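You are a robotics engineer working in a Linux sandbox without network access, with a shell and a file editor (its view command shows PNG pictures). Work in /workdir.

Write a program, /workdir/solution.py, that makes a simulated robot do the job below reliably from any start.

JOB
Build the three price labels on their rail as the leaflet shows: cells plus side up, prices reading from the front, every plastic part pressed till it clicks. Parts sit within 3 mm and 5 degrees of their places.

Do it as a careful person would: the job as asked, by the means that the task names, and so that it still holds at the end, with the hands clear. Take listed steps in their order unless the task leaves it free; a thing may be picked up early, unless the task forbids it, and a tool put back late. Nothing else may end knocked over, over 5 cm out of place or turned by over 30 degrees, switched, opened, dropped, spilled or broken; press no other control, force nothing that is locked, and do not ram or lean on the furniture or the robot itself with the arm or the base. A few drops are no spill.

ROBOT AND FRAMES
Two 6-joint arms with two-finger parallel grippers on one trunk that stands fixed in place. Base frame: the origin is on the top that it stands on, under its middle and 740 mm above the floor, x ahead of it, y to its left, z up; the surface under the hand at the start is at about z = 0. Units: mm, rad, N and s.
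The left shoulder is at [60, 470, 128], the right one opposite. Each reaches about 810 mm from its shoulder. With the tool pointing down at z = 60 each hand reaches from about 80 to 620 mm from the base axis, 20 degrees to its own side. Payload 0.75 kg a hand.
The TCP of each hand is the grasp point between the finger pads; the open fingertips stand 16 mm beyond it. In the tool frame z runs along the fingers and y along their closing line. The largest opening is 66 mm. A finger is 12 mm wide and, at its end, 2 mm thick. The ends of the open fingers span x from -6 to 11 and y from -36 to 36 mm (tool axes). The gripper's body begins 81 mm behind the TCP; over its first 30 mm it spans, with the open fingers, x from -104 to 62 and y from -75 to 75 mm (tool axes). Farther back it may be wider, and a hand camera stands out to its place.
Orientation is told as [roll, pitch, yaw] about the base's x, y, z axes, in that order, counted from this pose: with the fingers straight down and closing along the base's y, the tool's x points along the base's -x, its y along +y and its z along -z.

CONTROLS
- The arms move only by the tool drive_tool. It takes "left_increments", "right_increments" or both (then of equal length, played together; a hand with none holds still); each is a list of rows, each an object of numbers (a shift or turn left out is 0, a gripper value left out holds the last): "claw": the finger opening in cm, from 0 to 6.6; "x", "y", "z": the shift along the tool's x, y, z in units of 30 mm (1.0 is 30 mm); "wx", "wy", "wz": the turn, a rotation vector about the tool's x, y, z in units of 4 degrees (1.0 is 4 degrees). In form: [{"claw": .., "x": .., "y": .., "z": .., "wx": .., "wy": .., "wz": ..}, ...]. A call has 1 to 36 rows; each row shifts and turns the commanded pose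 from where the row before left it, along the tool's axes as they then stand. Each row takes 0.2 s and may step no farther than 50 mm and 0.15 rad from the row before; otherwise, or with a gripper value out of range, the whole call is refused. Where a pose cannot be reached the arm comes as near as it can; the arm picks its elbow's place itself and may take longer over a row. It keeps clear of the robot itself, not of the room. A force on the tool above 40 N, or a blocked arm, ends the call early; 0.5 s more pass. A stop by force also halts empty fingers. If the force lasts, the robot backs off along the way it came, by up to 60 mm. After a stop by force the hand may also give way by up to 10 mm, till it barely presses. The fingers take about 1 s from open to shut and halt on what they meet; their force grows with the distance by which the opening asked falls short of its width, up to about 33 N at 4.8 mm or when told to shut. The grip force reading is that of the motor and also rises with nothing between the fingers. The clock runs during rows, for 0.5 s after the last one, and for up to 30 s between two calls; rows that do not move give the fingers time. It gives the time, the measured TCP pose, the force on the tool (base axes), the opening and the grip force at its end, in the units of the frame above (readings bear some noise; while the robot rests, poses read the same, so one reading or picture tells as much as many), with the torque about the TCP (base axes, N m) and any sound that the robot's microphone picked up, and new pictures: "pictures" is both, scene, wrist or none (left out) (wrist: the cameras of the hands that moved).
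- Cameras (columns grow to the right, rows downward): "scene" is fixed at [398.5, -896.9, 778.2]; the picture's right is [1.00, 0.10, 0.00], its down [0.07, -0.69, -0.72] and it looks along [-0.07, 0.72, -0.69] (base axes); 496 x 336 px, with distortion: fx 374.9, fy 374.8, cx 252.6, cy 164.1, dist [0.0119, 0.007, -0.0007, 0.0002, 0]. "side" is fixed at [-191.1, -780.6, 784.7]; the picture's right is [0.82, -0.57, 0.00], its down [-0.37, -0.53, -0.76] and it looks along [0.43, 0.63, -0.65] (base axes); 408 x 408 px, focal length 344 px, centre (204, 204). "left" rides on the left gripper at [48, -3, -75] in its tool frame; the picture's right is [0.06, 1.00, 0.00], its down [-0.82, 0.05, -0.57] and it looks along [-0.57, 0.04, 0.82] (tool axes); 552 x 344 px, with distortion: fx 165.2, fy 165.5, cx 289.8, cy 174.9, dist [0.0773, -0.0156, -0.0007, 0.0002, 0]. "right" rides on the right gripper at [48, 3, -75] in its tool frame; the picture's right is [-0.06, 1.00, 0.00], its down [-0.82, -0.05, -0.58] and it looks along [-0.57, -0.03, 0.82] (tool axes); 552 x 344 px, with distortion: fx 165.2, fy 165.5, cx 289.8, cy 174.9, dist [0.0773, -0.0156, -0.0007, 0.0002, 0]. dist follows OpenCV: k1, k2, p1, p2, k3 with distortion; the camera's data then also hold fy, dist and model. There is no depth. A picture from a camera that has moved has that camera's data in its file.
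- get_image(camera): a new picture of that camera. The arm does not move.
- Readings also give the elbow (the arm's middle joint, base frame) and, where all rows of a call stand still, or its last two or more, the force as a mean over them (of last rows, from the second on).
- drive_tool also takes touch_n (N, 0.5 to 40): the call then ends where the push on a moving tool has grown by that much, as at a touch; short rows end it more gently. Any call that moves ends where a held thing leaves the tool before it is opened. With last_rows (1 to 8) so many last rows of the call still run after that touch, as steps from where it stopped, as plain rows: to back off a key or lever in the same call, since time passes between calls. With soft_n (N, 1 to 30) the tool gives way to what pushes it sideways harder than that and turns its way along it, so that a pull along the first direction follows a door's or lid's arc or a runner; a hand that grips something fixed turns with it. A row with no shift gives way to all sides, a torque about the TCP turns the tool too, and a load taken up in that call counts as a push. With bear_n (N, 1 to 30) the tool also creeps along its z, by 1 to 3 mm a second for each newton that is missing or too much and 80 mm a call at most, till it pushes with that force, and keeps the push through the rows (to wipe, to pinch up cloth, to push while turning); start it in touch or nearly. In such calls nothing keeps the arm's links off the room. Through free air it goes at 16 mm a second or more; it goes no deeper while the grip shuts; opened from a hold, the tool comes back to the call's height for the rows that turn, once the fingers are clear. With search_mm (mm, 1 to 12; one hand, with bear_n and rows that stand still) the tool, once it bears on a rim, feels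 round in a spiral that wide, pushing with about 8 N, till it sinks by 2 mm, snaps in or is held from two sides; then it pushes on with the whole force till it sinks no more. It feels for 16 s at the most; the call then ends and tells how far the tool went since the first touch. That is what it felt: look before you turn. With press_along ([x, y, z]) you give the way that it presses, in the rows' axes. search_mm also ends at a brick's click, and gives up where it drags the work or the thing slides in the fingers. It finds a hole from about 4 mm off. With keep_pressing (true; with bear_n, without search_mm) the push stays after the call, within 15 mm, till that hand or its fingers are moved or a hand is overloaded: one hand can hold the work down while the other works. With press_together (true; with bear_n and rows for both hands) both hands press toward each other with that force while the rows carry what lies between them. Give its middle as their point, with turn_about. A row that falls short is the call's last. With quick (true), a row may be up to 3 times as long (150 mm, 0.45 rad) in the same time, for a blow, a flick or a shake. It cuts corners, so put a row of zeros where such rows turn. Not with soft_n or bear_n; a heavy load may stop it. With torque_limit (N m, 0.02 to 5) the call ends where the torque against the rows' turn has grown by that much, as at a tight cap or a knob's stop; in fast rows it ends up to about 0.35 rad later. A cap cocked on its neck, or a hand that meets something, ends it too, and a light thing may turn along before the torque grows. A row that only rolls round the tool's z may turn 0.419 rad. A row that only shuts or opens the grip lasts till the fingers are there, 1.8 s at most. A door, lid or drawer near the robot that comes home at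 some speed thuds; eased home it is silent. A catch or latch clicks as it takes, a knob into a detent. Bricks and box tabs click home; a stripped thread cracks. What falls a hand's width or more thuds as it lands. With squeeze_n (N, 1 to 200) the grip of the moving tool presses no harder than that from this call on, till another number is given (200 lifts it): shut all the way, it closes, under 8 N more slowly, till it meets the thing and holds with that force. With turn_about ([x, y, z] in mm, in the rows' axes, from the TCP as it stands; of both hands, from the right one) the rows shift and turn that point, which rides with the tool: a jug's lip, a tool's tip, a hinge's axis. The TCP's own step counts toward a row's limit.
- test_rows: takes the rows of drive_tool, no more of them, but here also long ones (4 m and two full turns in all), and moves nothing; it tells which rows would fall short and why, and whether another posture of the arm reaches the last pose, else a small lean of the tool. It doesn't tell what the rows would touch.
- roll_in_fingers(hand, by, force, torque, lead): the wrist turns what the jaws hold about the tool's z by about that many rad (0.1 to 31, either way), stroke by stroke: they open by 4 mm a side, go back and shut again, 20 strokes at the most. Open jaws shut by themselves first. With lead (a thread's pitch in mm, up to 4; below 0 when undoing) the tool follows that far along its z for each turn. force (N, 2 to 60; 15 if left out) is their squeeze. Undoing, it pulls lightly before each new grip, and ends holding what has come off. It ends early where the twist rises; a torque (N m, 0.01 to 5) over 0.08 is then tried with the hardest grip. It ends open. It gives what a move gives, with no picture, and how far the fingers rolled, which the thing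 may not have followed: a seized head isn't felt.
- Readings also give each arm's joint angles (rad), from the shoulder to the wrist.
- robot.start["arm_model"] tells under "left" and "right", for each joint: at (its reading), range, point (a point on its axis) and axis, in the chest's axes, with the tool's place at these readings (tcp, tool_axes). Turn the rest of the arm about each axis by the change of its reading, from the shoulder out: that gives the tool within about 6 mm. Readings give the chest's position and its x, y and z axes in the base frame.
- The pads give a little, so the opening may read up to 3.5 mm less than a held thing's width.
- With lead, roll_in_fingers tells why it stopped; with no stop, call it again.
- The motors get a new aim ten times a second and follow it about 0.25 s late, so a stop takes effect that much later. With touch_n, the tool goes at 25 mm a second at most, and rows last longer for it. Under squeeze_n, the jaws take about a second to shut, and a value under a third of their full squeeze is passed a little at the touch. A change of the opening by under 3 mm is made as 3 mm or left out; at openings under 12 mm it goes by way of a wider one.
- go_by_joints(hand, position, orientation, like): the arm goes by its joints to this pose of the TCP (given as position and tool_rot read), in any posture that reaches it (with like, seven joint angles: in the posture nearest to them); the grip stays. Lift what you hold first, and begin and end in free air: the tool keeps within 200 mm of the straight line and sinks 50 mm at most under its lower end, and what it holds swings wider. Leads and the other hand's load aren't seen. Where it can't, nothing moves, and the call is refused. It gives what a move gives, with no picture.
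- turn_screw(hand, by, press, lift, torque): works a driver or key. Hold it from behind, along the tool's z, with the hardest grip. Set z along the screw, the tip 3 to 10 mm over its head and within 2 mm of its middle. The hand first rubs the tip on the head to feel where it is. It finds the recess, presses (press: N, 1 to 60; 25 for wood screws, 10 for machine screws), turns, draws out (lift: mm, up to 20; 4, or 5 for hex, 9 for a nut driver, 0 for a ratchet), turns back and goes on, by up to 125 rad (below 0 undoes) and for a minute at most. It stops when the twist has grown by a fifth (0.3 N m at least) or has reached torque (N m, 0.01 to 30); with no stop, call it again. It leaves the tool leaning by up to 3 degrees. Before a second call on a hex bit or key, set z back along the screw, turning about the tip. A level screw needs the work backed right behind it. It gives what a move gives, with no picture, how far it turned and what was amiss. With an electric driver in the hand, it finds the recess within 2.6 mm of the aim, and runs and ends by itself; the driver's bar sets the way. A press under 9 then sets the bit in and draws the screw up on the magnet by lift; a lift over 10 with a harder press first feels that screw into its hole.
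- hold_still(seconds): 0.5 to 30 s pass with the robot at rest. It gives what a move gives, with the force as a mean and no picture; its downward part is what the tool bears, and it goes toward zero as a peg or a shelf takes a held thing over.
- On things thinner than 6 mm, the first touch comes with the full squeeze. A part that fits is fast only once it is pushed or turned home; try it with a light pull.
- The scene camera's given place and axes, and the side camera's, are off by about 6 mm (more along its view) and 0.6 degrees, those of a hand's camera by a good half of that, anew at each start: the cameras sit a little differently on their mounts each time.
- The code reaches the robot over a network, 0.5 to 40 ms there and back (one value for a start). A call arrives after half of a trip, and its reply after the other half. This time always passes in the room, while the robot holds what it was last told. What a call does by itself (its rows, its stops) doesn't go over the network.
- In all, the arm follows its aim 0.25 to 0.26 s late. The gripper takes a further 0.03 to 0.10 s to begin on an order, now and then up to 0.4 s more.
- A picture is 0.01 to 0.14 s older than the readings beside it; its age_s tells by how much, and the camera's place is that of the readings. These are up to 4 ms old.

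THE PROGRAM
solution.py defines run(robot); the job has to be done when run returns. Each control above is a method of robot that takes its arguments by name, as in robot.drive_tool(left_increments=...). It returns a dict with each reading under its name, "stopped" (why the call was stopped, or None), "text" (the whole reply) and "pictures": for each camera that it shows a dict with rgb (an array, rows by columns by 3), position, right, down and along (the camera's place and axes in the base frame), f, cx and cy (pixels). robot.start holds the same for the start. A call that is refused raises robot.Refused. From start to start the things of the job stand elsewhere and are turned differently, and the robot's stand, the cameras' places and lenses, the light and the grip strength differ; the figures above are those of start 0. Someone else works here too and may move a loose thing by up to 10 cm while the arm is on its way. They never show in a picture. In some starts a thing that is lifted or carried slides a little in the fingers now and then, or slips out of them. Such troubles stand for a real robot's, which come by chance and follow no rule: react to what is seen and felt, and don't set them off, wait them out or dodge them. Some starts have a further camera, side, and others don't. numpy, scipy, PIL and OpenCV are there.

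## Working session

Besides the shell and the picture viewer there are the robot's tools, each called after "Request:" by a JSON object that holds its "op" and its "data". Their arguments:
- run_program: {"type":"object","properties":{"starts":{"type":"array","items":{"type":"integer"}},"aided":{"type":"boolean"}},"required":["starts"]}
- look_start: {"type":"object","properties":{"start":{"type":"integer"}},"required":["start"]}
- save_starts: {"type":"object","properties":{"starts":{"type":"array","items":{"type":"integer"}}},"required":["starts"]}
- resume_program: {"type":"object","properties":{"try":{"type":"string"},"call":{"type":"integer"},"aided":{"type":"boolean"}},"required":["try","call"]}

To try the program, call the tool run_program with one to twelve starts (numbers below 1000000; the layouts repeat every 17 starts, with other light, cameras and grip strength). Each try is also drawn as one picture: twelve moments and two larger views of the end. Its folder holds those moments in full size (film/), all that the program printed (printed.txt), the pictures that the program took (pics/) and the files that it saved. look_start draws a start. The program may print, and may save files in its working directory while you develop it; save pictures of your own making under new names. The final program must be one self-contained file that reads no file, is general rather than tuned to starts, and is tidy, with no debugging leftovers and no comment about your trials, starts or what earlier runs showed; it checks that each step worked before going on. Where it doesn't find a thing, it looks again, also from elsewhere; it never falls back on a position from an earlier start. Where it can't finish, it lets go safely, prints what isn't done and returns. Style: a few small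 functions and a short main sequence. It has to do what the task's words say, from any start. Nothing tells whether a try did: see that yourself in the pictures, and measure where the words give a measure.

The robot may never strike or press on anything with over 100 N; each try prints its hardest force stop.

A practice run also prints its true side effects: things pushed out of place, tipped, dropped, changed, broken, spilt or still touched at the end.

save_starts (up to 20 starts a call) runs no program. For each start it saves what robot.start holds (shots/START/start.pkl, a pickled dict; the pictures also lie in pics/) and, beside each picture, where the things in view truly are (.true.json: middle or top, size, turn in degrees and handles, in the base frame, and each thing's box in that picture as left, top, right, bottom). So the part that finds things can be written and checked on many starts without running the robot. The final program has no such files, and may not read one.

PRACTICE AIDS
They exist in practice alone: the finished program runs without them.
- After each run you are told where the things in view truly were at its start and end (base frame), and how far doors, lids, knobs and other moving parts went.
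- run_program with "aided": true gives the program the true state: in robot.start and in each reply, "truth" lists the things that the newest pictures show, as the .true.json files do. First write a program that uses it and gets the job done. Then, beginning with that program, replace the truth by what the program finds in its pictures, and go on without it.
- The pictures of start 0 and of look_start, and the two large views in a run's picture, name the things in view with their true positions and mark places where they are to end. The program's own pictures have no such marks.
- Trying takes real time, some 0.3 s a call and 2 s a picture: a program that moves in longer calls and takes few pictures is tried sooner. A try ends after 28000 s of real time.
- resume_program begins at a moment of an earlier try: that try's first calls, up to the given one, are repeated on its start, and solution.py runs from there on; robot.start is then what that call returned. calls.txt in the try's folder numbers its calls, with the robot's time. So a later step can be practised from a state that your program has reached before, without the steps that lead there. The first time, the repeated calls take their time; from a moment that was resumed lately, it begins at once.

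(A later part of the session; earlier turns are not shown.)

```bash
cd /workdir && cat dev/src/a_geo.py dev/src/b_see.py
```

```text
"""Builds three price labels on their rail, with two arms and their hand cameras.

Places are 4x4 poses in the rail's frame (mm): x across the rail and away from the robot, y along
it to the left, z up from the table. A part's frame is the same, with its origin under its middle.
The tool's frame has its origin between the fingertips.
"""
from collections import namedtuple
from contextlib import suppress
from itertools import product

import cv2
import numpy as np
from numpy.linalg import inv, norm
from scipy import ndimage
from scipy.optimize import least_squares
from scipy.spatial.transform import Rotation


# ---------------------------------------------------------------- poses

def pose(p=(0, 0, 0), r=(0, 0, 0)):
    """The pose with position p and rotation vector r; both may be stacks."""
    p, r = np.broadcast_arrays(np.array(p, float), np.array(r, float))
    T = np.zeros(p.shape[:-1] + (4, 4))
    T[..., :3, :3] = Rotation.from_rotvec(r.reshape(-1, 3).copy()).as_matrix().reshape(p.shape + (3,))
    T[..., :3, 3], T[..., 3, 3] = p, 1
    return T


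def flat(x=0, y=0, z=0, yaw=0):
    return pose((x, y, z), (0, 0, yaw))


def above(T, height):
    return flat(z=height) @ T


def level(T):
    return flat(*T[:3, 3], np.arctan2(T[1, 0], T[0, 0]))


def frame(axes, p=(0, 0, 0)):
    return pose(p, Rotation.from_matrix(np.transpose(axes)).as_rotvec())


def gap(A, B):
    """The shift and the turn from A to B, in A's axes."""
    D = inv(A) @ B
    turn = Rotation.from_matrix(D[..., :3, :3].reshape(-1, 3, 3)).as_rotvec()
    return np.concatenate([D[..., :3, 3], turn.reshape(D.shape[:-2] + (3,))], -1)


def apply(T, points):
    return points @ np.swapaxes(T[..., :3, :3], -1, -2) + T[..., None, :3, 3]


def apart(A, B):
    return norm(A[..., :2, 3] - B[..., :2, 3], axis=-1)


def lattice(*axes):
    return np.stack(np.meshgrid(*axes, indexing='ij'), -1).reshape(-1, len(axes)).astype(float)


# ---------------------------------------------------------------- shapes

Shape = namedtuple('Shape', 'points tangents boxes')
Kind = namedtuple('Kind', 'name colour shape size grip yaws turns skews')


def box(width, length, low, high, x=0, y=0):
    return np.array([[x - width / 2, y - length / 2, low], [x + width / 2, y + length / 2, high]])


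def line(a, b, step=3):
    a, b = np.array(a, float), np.array(b, float)
    n = max(2, int(norm(b - a) / step))
    return np.linspace(a, b, n + 2)[1:-1], np.tile((b - a) / norm(b - a), (n, 1))


def arc(radius, z, y=0, middle=0, span=2 * np.pi, n=16):
    a = middle + span * ((np.arange(n) + 0.5) / n - 0.5)
    return (np.c_[radius * np.cos(a), y + radius * np.sin(a), np.full(n, z)],
            np.c_[-np.sin(a), np.cos(a), np.zeros(n)])


def outline(b, step=3):
    corners = np.unique(lattice(*b.T), axis=0)
    return [line(p, q, step) for p, q in product(corners, corners) if (p <= q).all() and (p < q).sum() == 1]


def shape(boxes, marks=(), step=3):
    """The edges of a solid made of boxes, and those of the marks on it."""
    edges = list(marks)
    for P, T in (edge for b in boxes for edge in outline(b, step)):
        around = [P + 0.05 * d for d in lattice(*[[0] if t else [-1, 1] for t in T[0]])]
        filled = sum(np.any([((b[0] < Q) & (Q < b[1])).all(1) for b in boxes], 0) for Q in around)
        edges.append((P[filled % 2 == 1], T[filled % 2 == 1]))
    return Shape(*map(np.vstack, zip(*edges)), list(boxes))


def assembly(parts):
    """One shape from several that are shifted but not turned."""
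    return Shape(np.vstack([part.points + T[:3, 3] for T, part in parts]),
                 np.vstack([part.tangents for _, part in parts]),
                 [b + T[:3, 3] for T, part in parts for b in part.boxes])


SLOTS = {'blue': 100, 'pink': 0, 'orange': -100}
STRIP_X, BAR_TOP, POST_Y = -36.3, 21.2, 169.1
WELL_Y, BACK_CHANNEL, BACK_FLOOR, BACK_SEAT = 16.5, 6.5, 12.4, 12.9
RAIL = shape([box(79.5, 389.3, 0, 4.4, -5), box(29.5, 360, 4.4, BAR_TOP)]
             + [box(22.4, 7.9, BAR_TOP, 24.9, 0, y) for y in (-150, -50, 50, 150)]
             + [box(18.7, 10.9, BAR_TOP, 28.8, 0, y) for y in (-POST_Y, POST_Y)],
             [e for y in SLOTS.values() for e in outline(box(11, 80, 4.4, 4.4, STRIP_X, y), 4)], 4)
BACK = shape([box(49.5, 89.8, BACK_CHANNEL, BACK_FLOOR)]
             + [box(9, 89.8, 0, BACK_CHANNEL, x) for x in (-20.25, 20.25)]
             + [box(42.7, 5.8, BACK_FLOOR, 17.7, 0, y) for y in (-38.4, 38.4)],
             [arc(5.9, BACK_FLOOR + 0.3, y) for y in (-WELL_Y, WELL_Y)]
             + [arc(r, 16.1, y, a, 1.3, 7) for r, y, a in product((13.6, 15.6), (-WELL_Y, WELL_Y), (-1.57, 1.57))])
DISPLAY = shape([box(49.4, 89.7, 0, 10.5)], outline(box(34.1, 72, 11, 11, 0.3)) + [line((9, -34, 11), (9, 34, 11))])
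CAP = shape([box(29.6, 21, 0, 17)], step=2)
CELL = Shape(*arc(11.82, 5, n=48), [box(16, 16, 0, 5)])

SKEWS = [flat(0, shift, 0, twist) for shift, twist in product((0, -28, 28), (0, -0.3, 0.3))]
BACKS = {c: Kind(c + ' back', c, BACK, (50, 90, BACK_FLOOR), 3, [0], [0, np.pi], SKEWS) for c in SLOTS}
DISPLAYS = {c: Kind(c + ' display', c, DISPLAY, (50, 90, 11), 3, [0, np.pi], [0], SKEWS) for c in SLOTS}
END_CAP = Kind('end cap', 'black', CAP, (30, 22, 17), 6, np.arange(6) * np.pi / 6, [0, np.pi], SKEWS[:3])
COIN_CELL = Kind('cell', 'white', CELL, (24, 24, 5), 0.6, [0], [0], [flat(yaw=i * np.pi / 8) for i in range(-3, 5)])
KINDS = [*BACKS.values(), *DISPLAYS.values(), END_CAP, COIN_CELL]


# ---------------------------------------------------------------- seeing

Fit = namedtuple('Fit', 'pose share count snug info')
GREY = 0.14 + 0.08j
HUES = {'blue': (0.25, 90, 155), 'pink': (0.15, 10, 60), 'red': (0.2, -30, 10), 'orange': (0.25, -85, -35)}


def finger(opening, side):
    """The inner corners of a fingertip, and the edges that run back from them."""
    y = opening / 2 - 0.1
    return np.array([[12.9, y + 19.7, -40], [5, y + 2, 0], [5, y, 0], [-5, y, 0], [-19.4, y + 4, -40]]) * (1, side, 1)


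def pixel_rays(pic):
    K = np.array([[pic['f'], 0, pic['cx']], [0, pic['fy'], pic['cy']], [0, 0, 1]])
    h, w = pic['rgb'].shape[:2]
    xy = cv2.undistortPointsIter(lattice(range(h), range(w))[:, None, ::-1].copy(), K, np.array(pic['dist']),
                                 None, None, (3, 20, 1e-3))
    return np.dstack([xy.reshape(h, w, 2), np.ones((h, w))]).astype(np.float32)


class View:
    """A picture of a hand's camera, sorted by colour, and the place that it was taken from."""

    def __init__(self, hand, pic):
        self.hand, self.pic, self.q, self.opening = hand, pic, hand.q, hand.opening
        self.rgb = pic['rgb'].astype(np.float32)
        self.interpret()

    def interpret(self):
        self.place = self.hand.tool(self.q) @ self.hand.mount
        self.clear = cv2.erode(np.uint8(~self.fingers()), np.ones((5, 5), np.uint8)) > 0
        rgb = cv2.GaussianBlur(self.rgb, (0, 0), 0.6) + 8
        r, g, b = rgb[:150:3, ::3][self.clear[:150:3, ::3]].T
        green = (g > 70) & (r < 0.93 * g) & (r > 0.7 * g) & (b < 1.05 * g)
        if green.sum() > 100:
            self.hand.table = np.median(np.c_[r / g, g / g, b / g][green], 0) * np.median(g[green])
        tone = np.log(rgb / self.hand.table)
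        tint = tone[..., 0] - tone[..., 1] + 1j * (tone[..., 2] - tone[..., 1])
        light, vivid, hue = tone.max(2), abs(tint - GREY), np.angle(tint - GREY, deg=True)
        masks = {name: (light > -0.7) & (vivid > least) & (low < hue) & (hue < high)
                 for name, (least, low, high) in HUES.items()}
        masks.update(black=(light < -0.7) | (light < -0.1) & (vivid < 0.075), white=(light > 0.12) & (vivid < 0.13),
                     table=(abs(light) < 0.7) & (abs(tint + 0.02) < 0.1))
        masks['things'] = np.any([masks[name] for name in ('black', *HUES)], 0)
        self.masks = {name: mask & self.clear for name, mask in masks.items()}

    def fingers(self):
        eye, rays = self.hand.mount[:3, 3], self.hand.rays @ np.float32(self.hand.mount[:3, :3].T)
        covered = False
        for side in (-1, 1):
            back, outer, near, far, rear = finger(self.opening, side)
            knuckle = np.array([[20, side * 50, -60], [20, 0, -60]])
            edges = (back, outer), knuckle, (near, far), (far, rear)
            within = [rays @ np.float32(np.cross(a - eye, b - eye)) * side < 0 for a, b in edges]
            covered = covered | (within[0] | within[1]) & within[2] & within[3]
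        return covered

    def project(self, T, points):
        P = apply(inv(self.place) @ T, points)
        x, y = (P[:, :2] / np.maximum(P[:, 2:], 1e-3)).T
        k1, k2, p1, p2, k3 = self.pic['dist']
        r2 = np.minimum(x * x + y * y, 4.5)
        gain = 1 + r2 * (k1 + r2 * (k2 + r2 * k3))
        u, v = x * gain + 2 * p1 * x * y + p2 * (r2 + 2 * x * x), y * gain + p1 * (r2 + 2 * y * y) + 2 * p2 * x * y
        return np.c_[self.pic['f'] * u + self.pic['cx'], self.pic['fy'] * v + self.pic['cy']]

    def shows(self, mask, T, points):
        """Which of the points fall on the mask."""
        u, v = self.project(T, points).T
        inside = (u > 2) & (v > 2) & (u < mask.shape[1] - 3) & (v < mask.shape[0] - 3)
        inside[inside] = mask[np.int32(v[inside] + 0.5), np.int32(u[inside] + 0.5)]
        return inside

    def share(self, colour, T, points):
        """The share of the points in sight that have this colour."""
        return self.shows(self.masks[colour], T, points).sum() / max(1, self.shows(self.clear, T, points).sum())

    def blobs(self, colour, z):
        """The patches of a colour as rectangles at height z: pose, width and length."""
        for contour in cv2.findContours(np.uint8(self.masks[colour]), cv2.RETR_LIST, cv2.CHAIN_APPROX_NONE)[0]:
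            rays = self.hand.rays[contour[:, 0, 1], contour[:, 0, 0]] @ self.place[:3, :3].T
            if len(rays) > 14 and rays[:, 2].max() < -0.1 and cv2.contourArea(contour, True) < 0:
                xy = self.place[:2, 3] + rays[:, :2] * (z - self.place[2, 3]) / rays[:, 2:]
                centre, size, angle = cv2.minAreaRect(np.float32(xy))
                yield flat(*centre, 0, np.radians(angle + 90 * (size[0] > size[1]))), min(size), max(size)

    def in_sight(self, T, points, solids):
        seen = self.shows(self.clear, T, points)
        for place, solid in solids:
            P, eye = apply(inv(place) @ T, points), (inv(place) @ self.place)[:3, 3]
            for low, high in solid.boxes:
                t = np.sort([(low + 0.05 - P) / (eye - P + 1e-9), (high - 0.05 - P) / (eye - P + 1e-9)], 0)
                seen &= np.maximum(t[0].max(1), 0) > t[1].min(1)
        return seen

    def edges(self, at, normal, reach):
        """Offset and strength of the picture's best edge within reach of each pixel, along its normal."""
        s = np.arange(-reach - 1, reach + 1.01, 0.5)
        profile = 0
        for side in (-1, 0, 1):
            uv = np.float32((at + side * normal[:, ::-1] * (-1, 1))[:, None] + s[:, None] * normal[:, None])
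            profile = profile + cv2.remap(self.rgb, uv, None, cv2.INTER_CUBIC, borderMode=cv2.BORDER_REPLICATE) / 3
        step, fine = (norm(p[:, 2:] - p[:, :-2], axis=2) for p in (profile, np.maximum(profile, 0) ** 1.7))
        s, mid, rows = s[1:-1], step[:, 1:-1], np.arange(len(at))
        peak = (mid >= step[:, :-2]) & (mid > step[:, 2:]) & (mid > 4)
        i = 1 + (peak * np.sqrt(mid) * np.exp(-(s[1:-1] / reach) ** 2)).argmax(1)
        strength = step[rows, i] * peak.any(1)
        i = np.clip(i - 1 + np.argmax([fine[rows, i + k] for k in (-1, 0, 1)], 0), 1, len(s) - 2)
        a, b, c = (fine[rows, i + k] for k in (-1, 0, 1))
        return s[i] + np.clip((a - c) / 4 / np.minimum(a - 2 * b + c, -1e-6), -0.5, 0.5), strength

    def fit(self, model, guess, doubt, reaches=(5, 3, 2, 2), solids=(), start=None):
        """Moves a shape onto the picture's edges; doubt tells how far off the guess may be, axis by axis."""
        T, prior = guess if start is None else start, 1 / np.square(doubt)
        for reach in reaches:
            at = self.project(T, model.points)
            along = self.project(T, model.points + model.tangents * 0.1) - at
            use = self.in_sight(T, model.points, [(T, model), *solids]) & (norm(along, axis=1) > 0.015)
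            if use.sum() < 10:
                return Fit(guess, 0, 0, 0, np.zeros((6, 6)))
            P, normal = model.points[use], along[use, ::-1] * (-1, 1) / norm(along[use], axis=1)[:, None]
            offset, strength = self.edges(at[use], normal, reach)
            slope = np.transpose([((self.project(T, P + d / 100) - at[use]) * normal).sum(1) * 100 for d in np.eye(3)])
            J, miss = np.c_[slope, np.cross(P, slope)], -offset
            for _ in range(3):
                weight = np.minimum(strength / 20, 1) / (1 + (miss / max(0.3, reach / 5)) ** 2)
                info = J.T @ (J * weight[:, None])
                change = np.linalg.solve(info + np.diag(prior), J.T @ (weight * offset) - prior * gap(guess, T))
                miss = J @ change - offset
            T = T @ pose(change[:3], change[3:])
        good = (abs(miss) < 0.8) & (strength > 0)
        return Fit(T, good.mean(), good.sum(), np.mean(good / (1 + (miss / 0.3) ** 2)), info)

    def best_fit(self, model, guess, doubt, tries=6, reaches=(8, 5, 3, 2, 2), solids=()):
        jolts = np.random.default_rng(0).normal(0, 0.7, (tries, 6)) * doubt * (np.arange(tries) > 0)[:, None]
        return max((self.fit(model, guess, doubt, reaches, solids, guess @ pose(j[:3], j[3:])) for j in jolts),
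                   key=lambda f: f.count * f.share)

    def track(self, model, guesses, doubt):
        """The snuggest fit from several guesses; those farther from the first count less."""
        fits = [self.best_fit(model, guess, doubt, 3, (6, 4, 3, 2, 1.5)) for guess in guesses]
        return max(fits, key=lambda fit: fit.snug - norm(gap(guesses[0], fit.pose) * (2, 2, 1, 50, 50, 50)) / 300)

    def rails(self):
        """The rail, roughly, from its three colour strips."""
        strips = [[T[:2, 3] for T, width, length in self.blobs(c, 4) if 4 < width < 20 and 55 < length < 105]
                  for c in SLOTS]
        for left, middle, right in product(*strips):
            d = left - right
            if 160 < norm(d) < 240 and norm((left + right) / 2 - middle) < 12:
                yield flat(*middle, 0, np.arctan2(-d[0], d[1])) @ flat(-STRIP_X)

    def shows_plus(self, T):
        """Whether a cell's face has a dark mark with four like arms, or, from afar, nothing but a dark middle."""
        grey = self.rgb.mean(2) + 1
        middle, arms, rim = (ndimage.map_coordinates(grey, self.project(T, arc(r, 5, n=48)[0]).T[::-1], order=1, cval=1)
                             for r in (1, 4.5, 8.5))
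        face = np.median(rim)
        two, four = abs(np.fft.fft(arms / face / 48)[[2, 4]])
        return middle.mean() < 0.88 * face and two < 0.022 + four / 4 and (four > 0.06 or rim.min() > 0.8 * face)

    def looks_like(self, kind, T):
        """Whether a fitted part has the colours of its kind."""
        def share(colour, xs, ys):
            return self.share(colour, T, lattice(xs, ys, kind.size[2:]))

        if kind.shape is CELL:
            return self.shows_plus(T)
        if kind.shape is CAP:
            return share('black', (-10, 0, 10), (-7, 0, 7)) > 0.7
        along = range(-32, 33, 4)
        if share(kind.colour, (-21, 21), along) < 0.6:
            return False
        if kind.shape is BACK:
            return share(kind.colour, (-12, 12), (-33, 0, 33)) > 0.6
        return (share(kind.colour, (-12, -6, 0), along) < 0.2
                and share('red', (12, 15), along) > share('red', (-12, -15), along) + 0.15)

    def stands_alone(self, kind, T):
        """Whether a fitted part is mostly in sight, with other colours round it."""
        width, length, height = kind.size
        ring = np.vstack([P for P, _ in outline(box(width + 14, length + 14, 0, 0), 5)])
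        ring = ring[self.in_sight(T, ring, [(T, kind.shape)])]
        return (self.shows(self.clear, T, kind.shape.points).mean() > 0.75
                and self.share(kind.colour, T, ring) < 0.25
                and (kind.shape is not CAP or self.share('table', T, ring) > 0.5))

    def find(self, kind, heights=(0,), tilt=0.005):
        """The parts of a kind that lie in this picture, at one of these heights."""
        width, length, height = kind.size
        for blob in zip(*[self.blobs(kind.colour, z + height * 0.7) for z in heights]):
            fits = []
            for z, (T, across, along) in zip(heights, blob):
                if 0.75 * width < across + 5 < width + 35 and 0.6 * length < along < length + 30:
                    far = norm(T[:3, 3] - self.place[:3, 3])
                    doubt, reach = (4, 4, 2, tilt, tilt, 0.15), 2 + 600 / far
                    T = flat(*T[:2, 3]) if kind.shape is CELL else T
                    fits += [self.fit(kind.shape, T @ flat(0, 0, z, yaw), doubt, (reach, reach, 3, 2, 1.5))
                             for yaw in kind.yaws]
            fits.sort(key=lambda fit: -fit.snug)
            yield from [fit for fit in fits if fit.snug > 0.8 * fits[0].snug and fit.share > 0.55
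                        and self.looks_like(kind, fit.pose) and self.stands_alone(kind, fit.pose)][:1]
```

```bash
cd /workdir && cat dev/src/c_hand.py dev/src/d_bench.py
```

```text
# ---------------------------------------------------------------- the arms

TIPS = flat(4, 0, 16)
DOWN = frame([(-1, 0, 0), (0, 1, 0), (0, 0, -1)])
WRIST, REACH, ELBOW_BENT = np.array([[-4, 0, -216]]), 588, 0.35
SAG, PLAY = np.array([0, -18, -9, 0, 0, 0]) / 1e3, np.array([5.5, 11, 7, 1.5, 1.5, 4]) / 1e3
LEARNING, STIFFNESS = np.array([0.1, 0.45, 0.3, 0.1, 0.15, 0.1]), np.array([43, 265, 227, 50, 40, 10]) * 1e3
LEVER, SIDEWAYS, BEARING = np.array([1, 1, 1, 200, 200, 200]), [0, 1, 5], 0.013


class Trouble(Exception):
    """A step did not work."""


class Hand:
    """An arm with its gripper and camera. Its model is corrected from every view of the rail."""

    def __init__(self, robot, side):
        self.robot, self.side, self.sign = robot, side, 1 if side == 'left' else -1
        model, chest = robot.start['arm_model'][side], robot.start['chest position']
        self.zero, self.limits, point, axis = (np.delete(model[k], 2, 0) for k in ('at', 'range', 'point', 'axis'))
        self.twists, self.limits[2, 0] = np.zeros((6, 4, 4)), ELBOW_BENT
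        for twist, p, a in zip(self.twists, point + chest, axis / norm(axis, axis=1)[:, None]):
            twist[:3] = np.c_[np.cross(np.eye(3), a), np.cross(p, a)]
        self.shoulder, self.home = point[1] + chest, frame(model['tool_axes'], np.add(model['tcp'], chest))
        self.errors, self.sightings, self.fix = np.zeros(13), [], np.eye(4)
        self.clicked, self.load, self.hold = False, None, None
        self.note(robot.start)
        self.aim, self.sag = self.q, SAG
        pic = robot.start['pictures'][side]
        self.mount = inv(self.tool(self.q)) @ frame([pic['right'], pic['down'], pic['along']], pic['position'])
        self.rays, self.table = pixel_rays(pic), np.median(pic['rgb'][:100], (0, 1)) + 8

    def tcp(self, q):
        """The pose that the robot reads at these joint angles, in its base frame."""
        a = (q - self.zero)[..., None, None]
        turns = np.eye(4) + np.sin(a) * self.twists + (1 - np.cos(a)) * (self.twists @ self.twists)
        T = self.home
        for i in range(5, -1, -1):
            T = turns[..., i, :, :] @ T
        return T

    def base(self, errors=None):
        x, y, yaw = (self.errors if errors is None else errors)[:3]
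        return flat(x, y, 0, yaw)

    def tool(self, q, errors=None):
        """Where the fingertips truly are. The errors: the base's place, joint offsets, flex, camera turn."""
        e = self.errors if errors is None else errors
        load = np.sin(q[..., 1:2] + q[..., 2:3] * (0, 0, 1, 0, 0, 0)) * np.r_[0, e[8:10], 0, 0, 0]
        T = self.base(e) @ self.tcp(q + np.r_[0, e[3:8]] + load) @ TIPS @ pose(r=e[10:])
        return self.fix @ T if errors is None else T

    def jacobian(self, q, model):
        T = model(q[..., None, :] + np.eye(7, 6, -1) * 1e-5)
        return T[..., 0, :, :], np.swapaxes(gap(T[..., :1, :, :], T[..., 1:, :, :]), -1, -2) / 1e-5

    def solve(self, goal, q=None):
        """The joint angles for a pose, or a stack of them, and how far they miss it."""
        fresh = q is None
        if fresh:
            way = (inv(self.base()) @ goal)[..., :3, 3] - self.shoulder
            q = np.zeros(way.shape[:-1] + (6,)) + (0, 0.2, 1.4, 0, 1.5, 0)
            q[..., 0] = -self.sign * np.arctan2(way[..., 1], way[..., 0])
            q[..., 5] = gap(self.tool(q), goal)[..., 5] * np.sign(self.jacobian(self.q, self.tcp)[1][5, 5])
        for _ in range(25):
            T, J = self.jacobian(q, self.tool)
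            miss, J = gap(T, goal) * LEVER, J * LEVER[:, None]
            if abs(miss).max() < 0.02:
                break
            Jt = np.swapaxes(J, -1, -2)
            step = np.linalg.solve(Jt @ J + 30 * np.eye(6), Jt @ miss[..., None])[..., 0]
            q = q + step / np.maximum(1, abs(step).max(-1, keepdims=True) / 0.4)
            q[..., :5] = np.clip(q[..., :5], *self.limits[:5].T)
        if fresh:
            q[..., 5] = (q[..., 5] + np.pi) % (2 * np.pi) - np.pi
        return q, norm(miss, axis=-1)

    def note(self, reply):
        """Takes in a reply; the joint readings are coarse and are refined by the position reading."""
        self.reply, self.opening = reply, reply[self.side + '_grip_width']
        self.clicked |= any(sound in reply.get('heard', '') for sound in ('snap', 'click'))
        q = np.delete(reply[self.side + '_joint angles'], 2)
        T, J = self.jacobian(q, self.tcp)
        self.q = q + np.linalg.pinv(J[:3]) @ gap(T, pose(reply[self.side + '_position']))[:3]

    def calibrate_mount(self, views):
        """Places the camera against the fingertips, which all its pictures show."""
        view = View(self, dict(views[0].pic, rgb=np.percentile([v.rgb for v in views], 75, axis=0)))
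        view.place, view.clear = self.mount, np.ones_like(view.clear)
        tips = shape([], [line(*finger(self.opening, side)[i:i + 2], 1.5) for side in (-1, 1) for i in (0, 2, 3)])
        found = view.best_fit(tips, np.eye(4), (4, 4, 4, 1e-4, 1e-4, 1e-4), 8, (14, 10, 6, 3, 2))
        self.mount = inv(found.pose) @ self.mount
        return found.share > 0.7

    def calibrate(self, view, rail):
        """Learns from a fit of the rail, and makes the model true for this very place."""
        if not self.sightings:
            self.errors[:3] = gap(rail.pose, self.base())[[0, 1, 5]]
        true = inv(rail.pose) @ view.place @ inv(self.mount)
        nudge = np.eye(6) * 1e-5
        carry = gap(true, pose(nudge[:, :3], nudge[:, 3:]) @ true).T / 1e-5
        spread = carry @ inv(rail.info + np.eye(6) * 1e-3) @ carry.T + np.diag(0.4 / LEVER) ** 2
        self.sightings.append((view.q, true, inv(np.linalg.cholesky(spread))))
        q, tools, weights = map(np.array, zip(*self.sightings))
        usual = np.r_[1e3, 1e3, 10, 0.01, 0.01, 0.04, 0.04, 0.04, 0.008, 0.008, 0.005, 0.005, 0.005]
        self.errors = least_squares(
            lambda e: np.r_[(weights @ gap(tools, self.tool(q, e))[..., None]).ravel(), e / usual],
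            self.errors, method='lm', x_scale='jac').x
        self.fix = true @ inv(self.tool(view.q, self.errors))
        view.place = true @ self.mount

    def here(self):
        return self.tool(self.q)

    def look(self):
        return View(self, self.drive([self.aim], pictures='wrist')['pictures'][self.side])

    def reset_aim(self):
        """Sets the robot's aim outright, since rows only tell steps from it."""
        self.aim = self.q + self.sag
        T = self.tcp(self.aim) @ DOWN
        angles = Rotation.from_matrix(T[:3, :3]).as_euler('xyz')
        with suppress(self.robot.Refused):
            self.note(self.robot.go_by_joints(hand=self.side, position=T[:3, 3].tolist(), orientation=angles.tolist(),
                                              like=self.reply[self.side + '_joint angles']))

    def rows(self, aims):
        T = self.tcp(np.array([self.aim, *aims]))
        steps = gap(T[:-1], T[1:]) / np.repeat([30, np.radians(4)], 3)
        return [dict(zip(('x', 'y', 'z', 'wx', 'wy', 'wz'), step.tolist())) for step in steps]

    def can_follow(self, path):
        return 'short' not in self.robot.test_rows(**{self.side + '_increments': self.rows(path + self.sag)})['text']

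    def has_room(self, path):
        """Whether the arm can go down at the end of a path with some room to spare on all sides."""
        around = self.in_reach(pose(lattice((-5, 5), (-5, 5), (55, 30, 3))) @ self.tool(path[-1]))
        return self.can_follow(np.vstack([path[1::2], self.solve(around, np.tile(path[-1], (12, 1)))[0]]))

    def drive(self, aims, claw=None, **options):
        """Plays joint aims as rows, and returns the reply."""
        for i in range(0, len(aims), 36):
            rows = [row if claw is None else dict(row, claw=claw) for row in self.rows(aims[i:i + 36])]
            try:
                self.note(self.robot.drive_tool(**{self.side + '_increments': rows}, **options))
                why = self.reply['stopped'] or 'out of reach' in self.reply['text'] and 'the arm fell short'
            except self.robot.Refused as refusal:
                why = refusal
            if why:
                self.reset_aim()
                raise Trouble(why)
            self.aim = aims[i:i + 36][-1]
        return self.reply

    def grip(self, opening):
        self.drive([self.aim] * 7, min(opening, 66) / 10)

    def follow(self, path, stride=30):
        """Goes along joint angles. While a joint moves, its aim leads it by what friction and weight take."""
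        path = np.array([self.q, *path])
        T = self.tcp(path)
        steps = gap(T[:-1], T[1:])
        cost = np.r_[0, np.cumsum(np.maximum(norm(steps[:, :3], axis=1) / stride, norm(steps[:, 3:], axis=1) / 0.1))]
        marks = np.linspace(0, cost[-1], 2 + int(cost[-1]))
        aims, way, last = [], np.zeros(6), self.q
        for q in np.array([np.interp(marks[1:], cost, angles) for angles in path.T]).T:
            moves = abs(q - last) > 8e-4
            way[moves] = np.sign(q - last)[moves]
            aims += [] if aims else [last + self.sag + way * PLAY]
            last = np.where(moves, q, last)
            aims.append(last + self.sag + way * PLAY)
        self.drive(aims + [aims[-1], last + self.sag])
        self.sag = np.clip(self.sag + LEARNING * (last - self.q) * (way != 0), SAG - 0.025, SAG + 0.025)

    def straight(self, goal, stride=10):
        here = self.here()
        step = gap(here, goal) * np.linspace(0, 1, 9)[1:, None]
        self.follow(self.solve(here @ pose(step[:, :3], step[:, 3:]), np.tile(self.q, (8, 1)))[0], stride)

    def rise(self, height):
        self.straight(self.in_reach(above(self.here(), height)))

    def error(self, goal):
        """What is left to go and how each joint moves the tool, both in the rail's axes."""
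        T, J = self.jacobian(self.q, self.tool)
        to_world = np.kron(np.eye(2), T[:3, :3])
        return to_world @ gap(T, goal), to_world @ J

    def settle(self, goal, within=0.8):
        """Hovers at a pose close by, or a little higher where the stretched arm is less sure of its height.
        The last bit is left to the wrist, whose joints stick least."""
        slack = np.interp(self.q[2], (0.6, 1.4), (4.5, 1.3))
        goal = above(goal, slack - 1)
        for _ in range(12):
            miss, J = self.error(goal)
            if norm(miss[:2]) > 2.5 or abs(miss[2]) > slack or norm(miss[3:5]) > 0.02:
                self.straight(goal)
            elif norm(miss[:2]) > within or abs(miss[5]) > 0.008:
                turn = np.r_[0, 0, 0, np.linalg.solve(J[SIDEWAYS, 3:], miss[SIDEWAYS])]
                aim = self.q + turn + self.sag
                self.drive([aim + (0, 0, 0, 0, 0, 0.008), aim + PLAY * np.clip(turn / 0.003, -1, 1)])
            else:
                return
            if norm(self.reply[self.side + '_force']) > 17:
                break
        if norm(self.error(goal)[0][:3] / (3, 3, slack + 3)) > 1:
            raise Trouble('something is in the way')

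    def lower(self, goal, within, patience):
        """Feels its way down: the shoulder bears lightly while the wrist steers. Returns the height left."""
        stalls = 0
        for _ in range(40):
            miss, J = self.error(goal)
            if -miss[2] < within or stalls > patience:
                break
            step = (1.5 if norm(miss[:2]) < 1 else 0.5) / -J[2, 1]
            moving = self.q[1] + self.sag[1] + PLAY[1]
            aim = self.aim + np.r_[0, 0, 0, np.linalg.solve(J[SIDEWAYS, 3:], (miss - J[:, 1] * step)[SIDEWAYS]) / 2]
            aim[1] = np.clip(aim[1] + step, moving - 0.003, moving + BEARING)
            stalls = stalls + 1 if aim[1] == moving + BEARING else 0
            self.drive([aim] * 2)
        return -self.error(goal)[0][2]

    def slide(self, goal):
        """Pushes sideways toward a pose, softly, by the wrist, while the shoulder bears lightly."""
        miss, J = self.error(goal)
        aim = self.aim + np.r_[0, 0, 0, np.linalg.solve(J[SIDEWAYS, 3:], miss[SIDEWAYS])]
        aim[1] = self.q[1] + self.sag[1] + PLAY[1] + BEARING / 3
        self.drive(np.linspace(self.aim, aim, 7)[1:])

    def press(self, most):
        """Presses straight down, ever harder, till there is a click or this force."""
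        start, give = self.aim, -self.error(self.here())[1][2] / STIFFNESS
        for force in range(3, most + 1, 3):
            if self.clicked or norm(self.reply[self.side + '_force']) > 34:
                break
            self.drive([start + give * force] * 3)
        return self.clicked

    def relax(self):
        self.drive(np.linspace(self.aim, self.q + self.sag, 5)[1:])

    def in_reach(self, T):
        """The poses drawn toward the shoulder as far as the arm's length demands."""
        arm = self.arm(T)
        most = np.sqrt(REACH ** 2 - arm[..., 2:] ** 2)
        return pose(arm * (1, 1, 0) * np.minimum(0, most / norm(arm[..., :2], axis=-1, keepdims=True) - 1)) @ T

    def arm(self, T):
        """The way from the shoulder to the wrist."""
        return apply(T, WRIST)[..., 0, :] - apply(self.base(), self.shoulder[None])[0]

    def route(self, goal, height=0, bulge=0):
        """Poses that go up to a height, across in a bow and down to the goal, and joint angles close to them."""
        t = np.r_[np.zeros(3), np.linspace(0, 1, 24), np.ones(3)][:, None]
        q = self.q + t * (self.solve(goal)[0] - self.q)
        T = self.tool(q)
        spin = np.diff(np.unwrap(np.arctan2(T[:, 1, 1], T[:, 0, 1]))).sum()
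        lean = gap(T[0], flat(yaw=-spin) @ goal)[3:]
        T[:, :3, :3] = (pose(r=t * (0, 0, spin)) @ T[0] @ pose(r=t * lean))[:, :3, :3]
        low = T[[0, -1], 2, 3]
        T[:, 2, 3] = np.interp(np.arange(30), (0, 3, 26, 29), (low[0], *np.maximum(low, height), low[1]))
        out = self.arm(T)[:, :2]
        T[:, :2, 3] += bulge * np.sin(np.pi * t) * out / norm(out, axis=1, keepdims=True)
        return np.array([*self.in_reach(T[:-1]), goal]), np.clip(q, *self.limits.T)


# ---------------------------------------------------------------- the table

SURVEY = np.array([(330, 450, 250, 0, -0.25, 0), (300, 450, 250, 0, 0.1, 0), (220, 450, 250, 0, 0.35, 0),
                   (150, 260, 200, 0, 0.1, 0), (190, 170, 250, -0.2, 0.25, 0), (260, 120, 250, -0.3, 0, 0),
                   (360, 140, 250, -0.2, -0.3, 0)])
ROOM, VOXEL = (np.arange(-480, 481, 12), np.arange(-900, 901, 12), np.arange(0, 270, 22)), np.array([12, 12, 22])
BODY = np.vstack([lattice((-108, -25, 58), (-75, 0, 75), [-97]), lattice([0], (-55, 55), [-45]),
                  lattice((-45, 45), (-33, 33), [5])])
CORE = np.array([(0, -25, -77), (0, 25, -77), (-25, 0, -200)])
FOOTPRINT = lattice(range(-40, 41, 16), range(-50, 51, 20), [0])
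LEANS = np.arange(-3, 4) * 0.15
WORLD = np.eye(4)


def grasp(kind, turn, lean):
    """The tool in a part's frame: closing across it, turned about the upright, leaning along it."""
    return flat(0, 0, kind.grip + 5 * abs(np.sin(lean)), np.pi / 2 + turn) @ DOWN @ pose(r=(0, lean, 0))


def sample(grid, points):
    return ndimage.map_coordinates(grid, np.moveaxis((points - lattice(*[r[:1] for r in ROOM])) / VOXEL, -1, 0),
                                   order=1, mode='nearest')


class Bench:
    """What is known of the table: where parts lie, what is built, and where there is free room."""

    def __init__(self, robot):
        self.hands = [Hand(robot, side) for side in ('left', 'right')]
        self.leads, self.built, self.surveys = {kind.name: [] for kind in KINDS}, [(WORLD, RAIL)], 0
        self.free = np.zeros([len(r) for r in ROOM], bool)
        self.seen, self.clutter = self.free.copy(), self.free * 0.0
        self.active, self.close_view, self.tried = None, None, []

    # ---- looking

    def align(self, view, cover=()):
        """Corrects the arm's model by the rail and what is built on it, if the picture shows them well."""
        hand, work, fits = view.hand, assembly(self.built), []
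        if hand.sightings:
            fits.append(view.best_fit(work, WORLD, (2, 2, 2, 0.008, 0.008, 0.008), 3, solids=cover))
        if not (fits and fits[0].share > 0.75):
            fits += [view.best_fit(work, T, (8, 8, 12, 0.05, 0.05, 0.02), 10, (12, 8, 5, 3, 2, 2), cover)
                     for T in view.rails()]
        rail = max(fits, key=lambda fit: fit.count, default=None)
        view.railfit = rail; view.work = work  # dbg
        if rail and rail.count > 120 and rail.share > 0.62:
            hand.calibrate(view, rail)
            view.aligned = True  # dbg

    def look(self, hand, cover=()):
        view = hand.look()
        self.align(view, cover)
        return view

    def map_room(self, views):
        """Room is free where the table was seen through it; clutter is what stands up from the rest."""
        for view in views:
            self.free |= view.shows(view.masks['table'], WORLD, lattice(*ROOM)).reshape(self.free.shape)
            self.seen |= view.shows(view.clear, WORLD, lattice(*ROOM)).reshape(self.free.shape)
        solid = self.seen & ~self.free
        solid[np.ix_(abs(ROOM[0] + 5) < 60, abs(ROOM[1]) < 210)] = False
        for i in range(1, solid.shape[2]):
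            solid[..., i] = ndimage.binary_dilation(solid[..., i - 1]) & ~self.free[..., i]
        solid[..., :2] = solid[..., 2:3]
        self.clutter = ndimage.gaussian_filter(solid * 1.0, (1.2, 1.2, 0.5))

    def loose(self, view, kind, heights, tilt=0.005):
        """The parts in a picture that are not yet built in."""
        return [fit for fit in view.find(kind, heights, tilt)
                if min(norm(hand.arm(fit.pose @ DOWN)) for hand in self.hands) < REACH + 150
                and not any(solid is kind.shape and apart(T, fit.pose) < 15 for T, solid in self.built)]

    def note(self, kind, gone, found=()):
        """Puts the parts just found in place of what was known about their places and a former one."""
        self.leads[kind.name] = [*found, *(T for T in self.leads[kind.name]
                                           if all(apart(T, U) > 22 for U in (gone, *found)))]

    def gather(self, views):
        """Notes the parts that were seen well, or several times."""
        for kind in KINDS:
            fits = [fit for view in views for fit in self.loose(view, kind, [0, 16][:1 + (kind is COIN_CELL)])]
            self.leads[kind.name] = leads = []
            for fit in sorted(fits, key=lambda fit: -fit.count * fit.share ** 3):
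                support = sum(other.share - 0.5 for other in fits if apart(fit.pose, other.pose) < 20)
                if support > 0.27 and all(apart(fit.pose, T) > 25 for T in leads):
                    leads.append(fit.pose)

    def scan(self, hand):
        """Pictures of one side of the table, each time from other places."""
        views, rng = [], np.random.default_rng(self.surveys)
        for place in SURVEY:
            if self.surveys:
                place = place + rng.uniform(-1, 1, 6) * (40, 60, 20, 0.1, 0.1, 0.9) - (0, 0, 40, 0, 0, 0)
            place = place * (1, hand.sign, 1, hand.sign, 1, 1)
            with suppress(Trouble):
                self.travel(hand, hand.base() @ pose(place[:3], place[3:]) @ DOWN, 240)
                views.append(hand.look())
        if views and not hand.sightings and hand.calibrate_mount(views):
            for view in views:
                view.interpret()
                self.align(view)
                hand.fix = WORLD
            for y, yaw in ((80, 0), (120, -1.5)) if hand.sightings else ():
                self.travel(hand, hand.in_reach(flat(-20, hand.sign * y, 100, hand.sign * yaw) @ DOWN), 100)
                views.append(self.look(hand))
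        return views

    def survey(self):
        views = [view for hand in self.hands for view in self.scan(hand)]
        self.surveys += 1
        if not all(hand.sightings for hand in self.hands):
            raise Trouble('the rail was not found')
        for view in views:
            view.hand.fix = WORLD
            view.interpret()
        self.map_room(views)
        self.gather(views)
        print('SURVEY', {k: [np.round(T[:3, 3]).tolist() for T in v] for k, v in self.leads.items() if v})  # dbg
        checkpoint(self.hands[0].robot, self, 'survey%d' % self.surveys)  # dbg

    # ---- planning

    def danger(self, T):
        return sample(self.clutter, apply(T, BODY)).sum(-1)

    def crowding(self, kind, part, T):
        """How much of the room that the fingertips need round a low part is taken, as last seen from close by."""
        if self.close_view is None or part[2, 3] > 9:
            return 0
        pads = lattice((-6, 0, 6), np.outer((-1, 1), kind.size[0] / 2 + np.array([4, 7, 10])).ravel(), [0])
        return self.close_view.share('things', T, pads)

    def strain(self, hand, T):
        """The cost of tool poses: the arm stretched, the wrist rolled far, the hand near the robot or a thing."""
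        arm, core = hand.arm(T), apply(inv(hand.base()) @ T, CORE)[..., :2]
        reach = norm(arm + (0, 0, 15), axis=-1)
        square = (arm[..., 0] * T[..., 1, 1] - arm[..., 1] * T[..., 0, 1]) / norm(arm[..., :2], axis=-1)
        room = np.minimum(norm(core - hand.shoulder[:2], axis=-1) - 161, norm(core, axis=-1) - 90).min(-1)
        return (np.interp(reach, (150, 230, 530, REACH, REACH + 1), (3, 0, 0, 2.5, 100))
                + np.interp(square, (-0.97, -0.9, 1), (100, 0.6, 0))
                + np.interp(room, (-16, -15, 10, 25), (100, 25, 1.5, 0)) + self.danger(T))

    def way(self, hand, goal, least=0):
        """The joint angles along the safest, lowest route that the arm can follow."""
        if self.active is not hand:
            self.park()
        routes = [(height / 25 + abs(bulge) / 50, *hand.route(goal, max(least, height), bulge))
                  for height in (60, 120, 200) for bulge in (0, -60, -130, 60)]
        for _, poses, q in sorted(routes, key=lambda route: route[0] + self.danger(route[1]).sum())[:6]:
            path, miss = hand.solve(poses, q)
            if miss.max() < 2 and hand.can_follow(path):
                return path

    def spots(self):
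        """Free places on the table where a part can be set down."""
        x, y, yaw = lattice(range(-260, 200, 20), range(-300, 301, 25), np.arange(12) * np.pi / 6).T
        places = pose(np.c_[x, y, 0 * x], np.outer(yaw, (0, 0, 1)))
        taken = [apart(places, T) < 90 for leads in self.leads.values() for T in leads]
        return places[(sample(self.free * 1.0, apply(places, FOOTPRINT)).min(-1) > 0.9) & ~np.any(taken, 0)]

    def can_work(self, hand, goal):
        path = self.way(hand, goal)
        return path is not None and hand.has_room(path)

    def pick_cost(self, kind, T, hand, hold, k):
        """The cost of taking a part with its k-th skew: off its middle, or askew. A cell can be taken any way round."""
        shift, twist = abs(gap(WORLD, kind.skews[k])[[1, 5]])
        tool = T @ kind.skews[k] @ hold
        return (self.strain(hand, tool) + 15 * self.crowding(kind, T, tool)
                + shift / 9 + twist * (0.6 if kind is COIN_CELL else 16))

    def plan(self, kind, T, seat):
        """The hand and hold for a part, and its seat, or else a spot from which the seat can be reached."""
        turns = np.arange(4) * np.pi / 2 if kind is END_CAP else (0, np.pi)
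        grips = [(hand, turn, lean, grasp(kind, turn, lean)) for hand, turn, lean in product(self.hands, turns, LEANS)]
        seats = [seat @ flat(yaw=turn) for turn in kind.turns]
        places, ends = np.array([*seats, *self.spots()]), np.s_[:len(seats)]
        put = np.array([self.strain(hand, places @ hold) + 16 * lean ** 2 + 2 * abs(lean) for hand, _, lean, hold in grips])
        pick = np.array([[self.pick_cost(kind, T, hand, hold, k) + 2 * self.tried.count((i, k))
                          for k in range(len(kind.skews))] for i, (hand, *_, hold) in enumerate(grips)])
        crosswise = np.array([abs(np.sin(turn)) > 0.5 for _, turn, *_ in grips])
        put[crosswise, ends] = 100
        onward = (put + put[:, ends].min(1, keepdims=True)).min(0) + 5 + apart(places, T) / 400
        onward[apart(places, T) < 40], onward[ends] = 100, 0
        total = pick[:, :, None] + (put + onward)[:, None]
        if kind is not COIN_CELL:
            total[:, 1:, ends] = 100
        for _ in range(40):
            i, k, j = np.unravel_index(total.argmin(), total.shape)
            hand, *_, hold = grips[i]
            if total[i, k, j] >= 100:
                break
            if not self.can_work(hand, T @ kind.skews[k] @ hold):
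                total[i, k] = 100
            elif not self.can_work(hand, places[j] @ hold):
                total[i, :, apart(places, places[j]) < 30] = 100
            else:
                print('  plan', kind.name, hand.side, np.round(grips[i][1:3], 2), gap(WORLD, kind.skews[k])[[1, 5]], 'seat' if j < len(seats) else places[j][:2, 3], round(total[i, k, j], 1))  # dbg
                self.tried.append((i, k))
                return hand, kind.skews[k] @ hold, places[j]
        raise Trouble('it is out of reach')

    # ---- moving

    def travel(self, hand, goal, least=0):
        hand.fix = WORLD
        hand.reset_aim()
        path = self.way(hand, goal, least)
        if path is None:
            raise Trouble('there is no clear way')
        self.active = hand
        hand.follow(path)

    def park(self):
        if self.active:
            with suppress(Trouble):
                self.travel(self.active, self.active.base() @ flat(250, self.active.sign * 470, 250) @ DOWN, 240)
        self.active = None
```

```bash
cd /workdir && cat dev/src/e_job.py
```

```text
# ---------------------------------------------------------------- the job

RESTS = 0, 16


def nearest_turn(kind, T, like):
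    """Of the poses that a part shows alike, the one most like the given one."""
    if kind is COIN_CELL:
        return flat(*T[:3, 3])
    return min((T @ flat(yaw=turn) for turn in kind.turns), key=lambda U: abs(gap(like, U)[5]))


def sight(bench, hand, kind, lead):
    """Sees a part where it was last seen, or else notes where such parts lie now."""
    view = bench.close_view = bench.look(hand)
    guess = level(lead)
    guess[2, 3] = min(RESTS + (lead[2, 3],), key=lambda z: max(abs(z - lead[2, 3]), 4))
    fit = view.track(kind.shape, [guess @ flat(y=shift) for shift in (0, -9, 9)], (3, 3, 0.6, 0.01, 0.01, 0.04))
    if fit.share > 0.72 and view.looks_like(kind, fit.pose):
        found = [fit.pose]
    else:
        print('  untracked', fmt(lead, fit.pose), round(fit.share, 2), view.looks_like(kind, fit.pose))  # dbg
        found = [fit.pose for fit in bench.loose(view, kind, (*RESTS, 27), 0.1) if apart(fit.pose, lead) < 160]
    found = [nearest_turn(kind, T, lead) for T in found]
    bench.note(kind, lead, found)
    trace('sight', view, kind, found, lead, fit)  # dbg
    for T in found:
        if apart(T, lead) < 20 and abs(gap(lead, T)[5]) < 0.2:
            return T
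    raise Trouble('it is not as it was last seen')


def check_hold(bench, hand):
    """Sees how the part sits in the fingers now; it may have slid down. A cell has no room for that."""
    kind = hand.load
    view = bench.look(hand, [(hand.here() @ inv(hand.hold), kind.shape)])
    held = hand.here() @ inv(hand.hold)
    doubt = abs(np.array([(3, 0.4, 2 if kind.size[1] > 50 else 0.3), (0.01, 0.06, 0.01)]) @ hand.hold[:3, :3].T)
    drops = [0] if kind is COIN_CELL else (0, -2, 2, 4, 6, 8, 10)
    fit = view.track(kind.shape, [above(held, -drop) for drop in drops], doubt.ravel())
    trace('hold', view, hand.load, [fit.pose], held, fit)  # dbg
    if hand.opening < 15 or fit.share < 0.5:
        raise Trouble('it is not held well')
    hand.hold = inv(fit.pose) @ hand.here()


def grab(hand, kind, T, hold):
    """Feels its way down round a part, neither too high nor too deep, grips it and lifts it."""
    hand.grip(kind.size[0] + 16)
    for _ in range(3):
        hand.settle(above(T @ hold, 6))
        left = hand.lower(T @ hold, 0.4, 0)
        if left > -1.2:
            break
    if left > 2.5:
        hand.relax()
        raise Trouble('the fingers do not get down beside it')
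    print('  down', _, fmt(T @ hold, hand.here()), hand.reply[hand.side + '_force'])  # dbg
    hand.grip(0)
    hand.load, hand.hold = kind, inv(T) @ hand.here() @ flat(y=gap(hand.here(), T @ hold)[1])
    hand.rise(40)


def take(bench, kind, seat):
    """Picks up a part. Returns the hand, and the place that the part is to go to."""
    if not bench.leads[kind.name]:
        bench.survey()
    if not bench.leads[kind.name]:
        raise Trouble('it was not found')
    T = max(bench.leads[kind.name], key=lambda T: T[1, 3])
    bench.note(kind, T)
    hand, hold, goal = bench.plan(kind, T, seat)
    crowding = bench.crowding(kind, T, T @ hold)
    bench.travel(hand, hand.in_reach(above(T @ hold, 60)))
    T = sight(bench, hand, kind, T)
    if bench.crowding(kind, T, T @ hold) > crowding + 0.2:
        raise Trouble('there is no room for the fingers')
    hand.straight(hand.in_reach(above(T @ hold, 24)))
    T = sight(bench, hand, kind, T)
    grab(hand, kind, T, hold)
    bench.note(kind, T)
    check_hold(bench, hand)
    return hand, goal


def let_go(hand):
    hand.relax()
    hand.grip(66)
    hand.load = None
    hand.rise(45)


def set_down(bench, hand, spot):
    """Puts the held part down gently."""
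    bench.travel(hand, hand.in_reach(above(spot @ hand.hold, 30)))
    hand.straight(above(spot @ hand.hold, 14))
    hand.lower(spot @ hand.hold, -12, 0)
    bench.note(hand.load, spot, [nearest_turn(hand.load, spot, spot)])
    let_go(hand)


def line_up(bench, hand, place):
    """Brings the held part right over a place."""
    check_hold(bench, hand)
    hand.settle(above(place @ hand.hold, 12))
    check_hold(bench, hand)
    hand.settle(above(place @ hand.hold, 11), 0.6)


def lay_in(bench, hand, seat):
    """Puts a cell's low edge in its well, slides it to the wall and presses the high edge down."""
    entry = seat @ pose((0, -1.5 * hand.sign, 2), (-0.17 * hand.sign, 0, 0))
    line_up(bench, hand, entry)
    left = hand.lower(entry @ hand.hold, 1, 0)
    print('  lowered', round(left, 1), fmt(seat, hand.here() @ inv(hand.hold)), hand.reply[hand.side + '_force'])  # dbg
    if left > 2.4:
        return False
    for push in (7, 8, 9):
        hand.relax()
        hand.slide(flat(y=push * hand.sign) @ entry @ hand.hold)
        hand.press(12)
        print('  pressed', fmt(seat, hand.here() @ inv(hand.hold)), hand.reply[hand.side + '_force'])  # dbg
        across, along, height = gap(seat, hand.here() @ inv(hand.hold))[:3] * (1, hand.sign, 1)
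        if along > 0.4:
            break
    return abs(across) < 2.5 and -0.8 < along < 3.3 and height < 3.8


def tamp(hand, seat):
    """Presses a cell flat with the shut fingertips, drawing it toward the wall that it was slid to."""
    turned = frame(hand.hold[:3, :3].T)
    top = seat @ flat(0, -hand.sign, COIN_CELL.size[2]) @ turned @ flat(np.clip(50 * turned[2, 0], -5, 5))
    hand.grip(0)
    with suppress(Trouble):
        hand.settle(above(top, 6))
        hand.lower(top, -3, 0)
        hand.slide(flat(y=4 * hand.sign) @ top)
        hand.press(12)
        print('  tamped', fmt(top, hand.here()), hand.reply[hand.side + '_force'])  # dbg
    hand.relax()
    hand.rise(45)
    hand.grip(66)


def snap_on(bench, hand, seat):
    """Feels a plastic part onto its seat and presses it till it clicks."""
    line_up(bench, hand, seat)
    left = hand.lower(seat @ hand.hold, 2.8, 2)
    print('  lowered', round(left, 1), fmt(seat, hand.here() @ inv(hand.hold)), hand.reply[hand.side + '_force'])  # dbg
    home = left < 4.5 and hand.press(42) or hand.clicked
    print('  pressed', home, fmt(seat, hand.here() @ inv(hand.hold)), hand.reply[hand.side + '_force'])  # dbg
    return home


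def insert(bench, hand, seat):
    """Puts the held part in its seat, trying a little to each side if it catches, and lets go."""
    bench.travel(hand, hand.in_reach(above(seat @ hand.hold, 28)))
    hand.clicked = False
    for shift in 0, 0, 1.2, -1.2:
        if (lay_in if hand.load is COIN_CELL else snap_on)(bench, hand, flat(y=shift) @ seat):
            return let_go(hand)
        hand.relax()
        hand.rise(25)
    raise Trouble('it does not go in')


def check_seat(bench, hand, kind, seat):
    """Sees that the part sits in its place."""
    for _ in range(2):
        view = bench.look(hand, [(seat, kind.shape)])
        fit = view.best_fit(kind.shape, seat, (1.5, 1.5, 0.7, 0.02, 0.02, 0.02), 3, (5, 3, 2, 2))
        trace('seat', view, kind, [fit.pose], seat, fit); truth(hand, kind, seat)  # dbg
        off = abs(gap(seat, fit.pose))
        if fit.share > 0.5 and off[:3].max() < 2.3 and off[3:].max() < 0.07 and view.looks_like(kind, fit.pose):
            return
        hand.rise(15)
    bench.note(kind, seat, [seat])
    raise Trouble('it does not sit right')


def recover(bench):
    """Puts down what the hand still holds, or else notes where it was lost, and opens the hand."""
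    hand = bench.active
    if hand and hand.load and hand.opening > 15:
        spots = bench.spots()
        best = spots[np.argsort(bench.strain(hand, spots @ hand.hold) + apart(spots, hand.here()) / 100)[:60:6]]
        with suppress(Trouble, StopIteration):
            set_down(bench, hand, next(spot for spot in best if bench.can_work(hand, spot @ hand.hold)))
    with suppress(Trouble):
        if hand and hand.load:
            bench.leads[hand.load.name].append(flat(*hand.here()[:2, 3]))
            if hand.opening > 15:
                hand.lower(above(hand.here(), -60), 0, 0)
            let_go(hand)
        elif hand and hand.opening < 60:
            hand.rise(30)
            hand.grip(66)


def install(bench, kind, seat):
    """Brings a part to its seat, by way of the table if need be. Returns whether that worked."""
    bench.tried = []
    for _ in range(12):
        try:
            hand, goal = take(bench, kind, seat)
            if apart(goal, seat) > 1:
                set_down(bench, hand, goal)
                continue
            insert(bench, hand, goal)
            if kind is COIN_CELL:
                tamp(hand, goal)
            check_seat(bench, hand, kind, goal)
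            bench.built.append((seat, kind.shape))
            return True
        except Trouble as why:
            print(f'{kind.name}: {why}')
            recover(bench)
    return False


def steps():
    backs = {colour: flat(0, y, BAR_TOP - BACK_CHANNEL) for colour, y in SLOTS.items()}
    return ([(BACKS[colour], T) for colour, T in backs.items()]
            + [(COIN_CELL, T @ flat(0, y, BACK_SEAT)) for T in backs.values() for y in (WELL_Y, -WELL_Y)]
            + [(DISPLAYS[colour], above(T, BACK_SEAT)) for colour, T in backs.items()]
            + [(END_CAP, flat(0, y, BAR_TOP)) for y in (POST_Y, -POST_Y)])


def run(robot):
    bench, todo = Bench(robot), steps()
    bench, todo = getattr(robot, 'bench', None) or bench, todo[getattr(robot, 'step', 0):]  # dbg
    for bench.active in bench.hands:
        if bench.surveys: break  # dbg
        bench.park()
    while todo and install(bench, *todo[0]):
        todo.pop(0)
        checkpoint(robot, bench, 's%d' % (14 - len(todo)))  # dbg
    bench.park()
    for kind, seat in todo:
        print(f'Not done: {kind.name} at {seat[1, 3]:.0f} mm along the rail')
```

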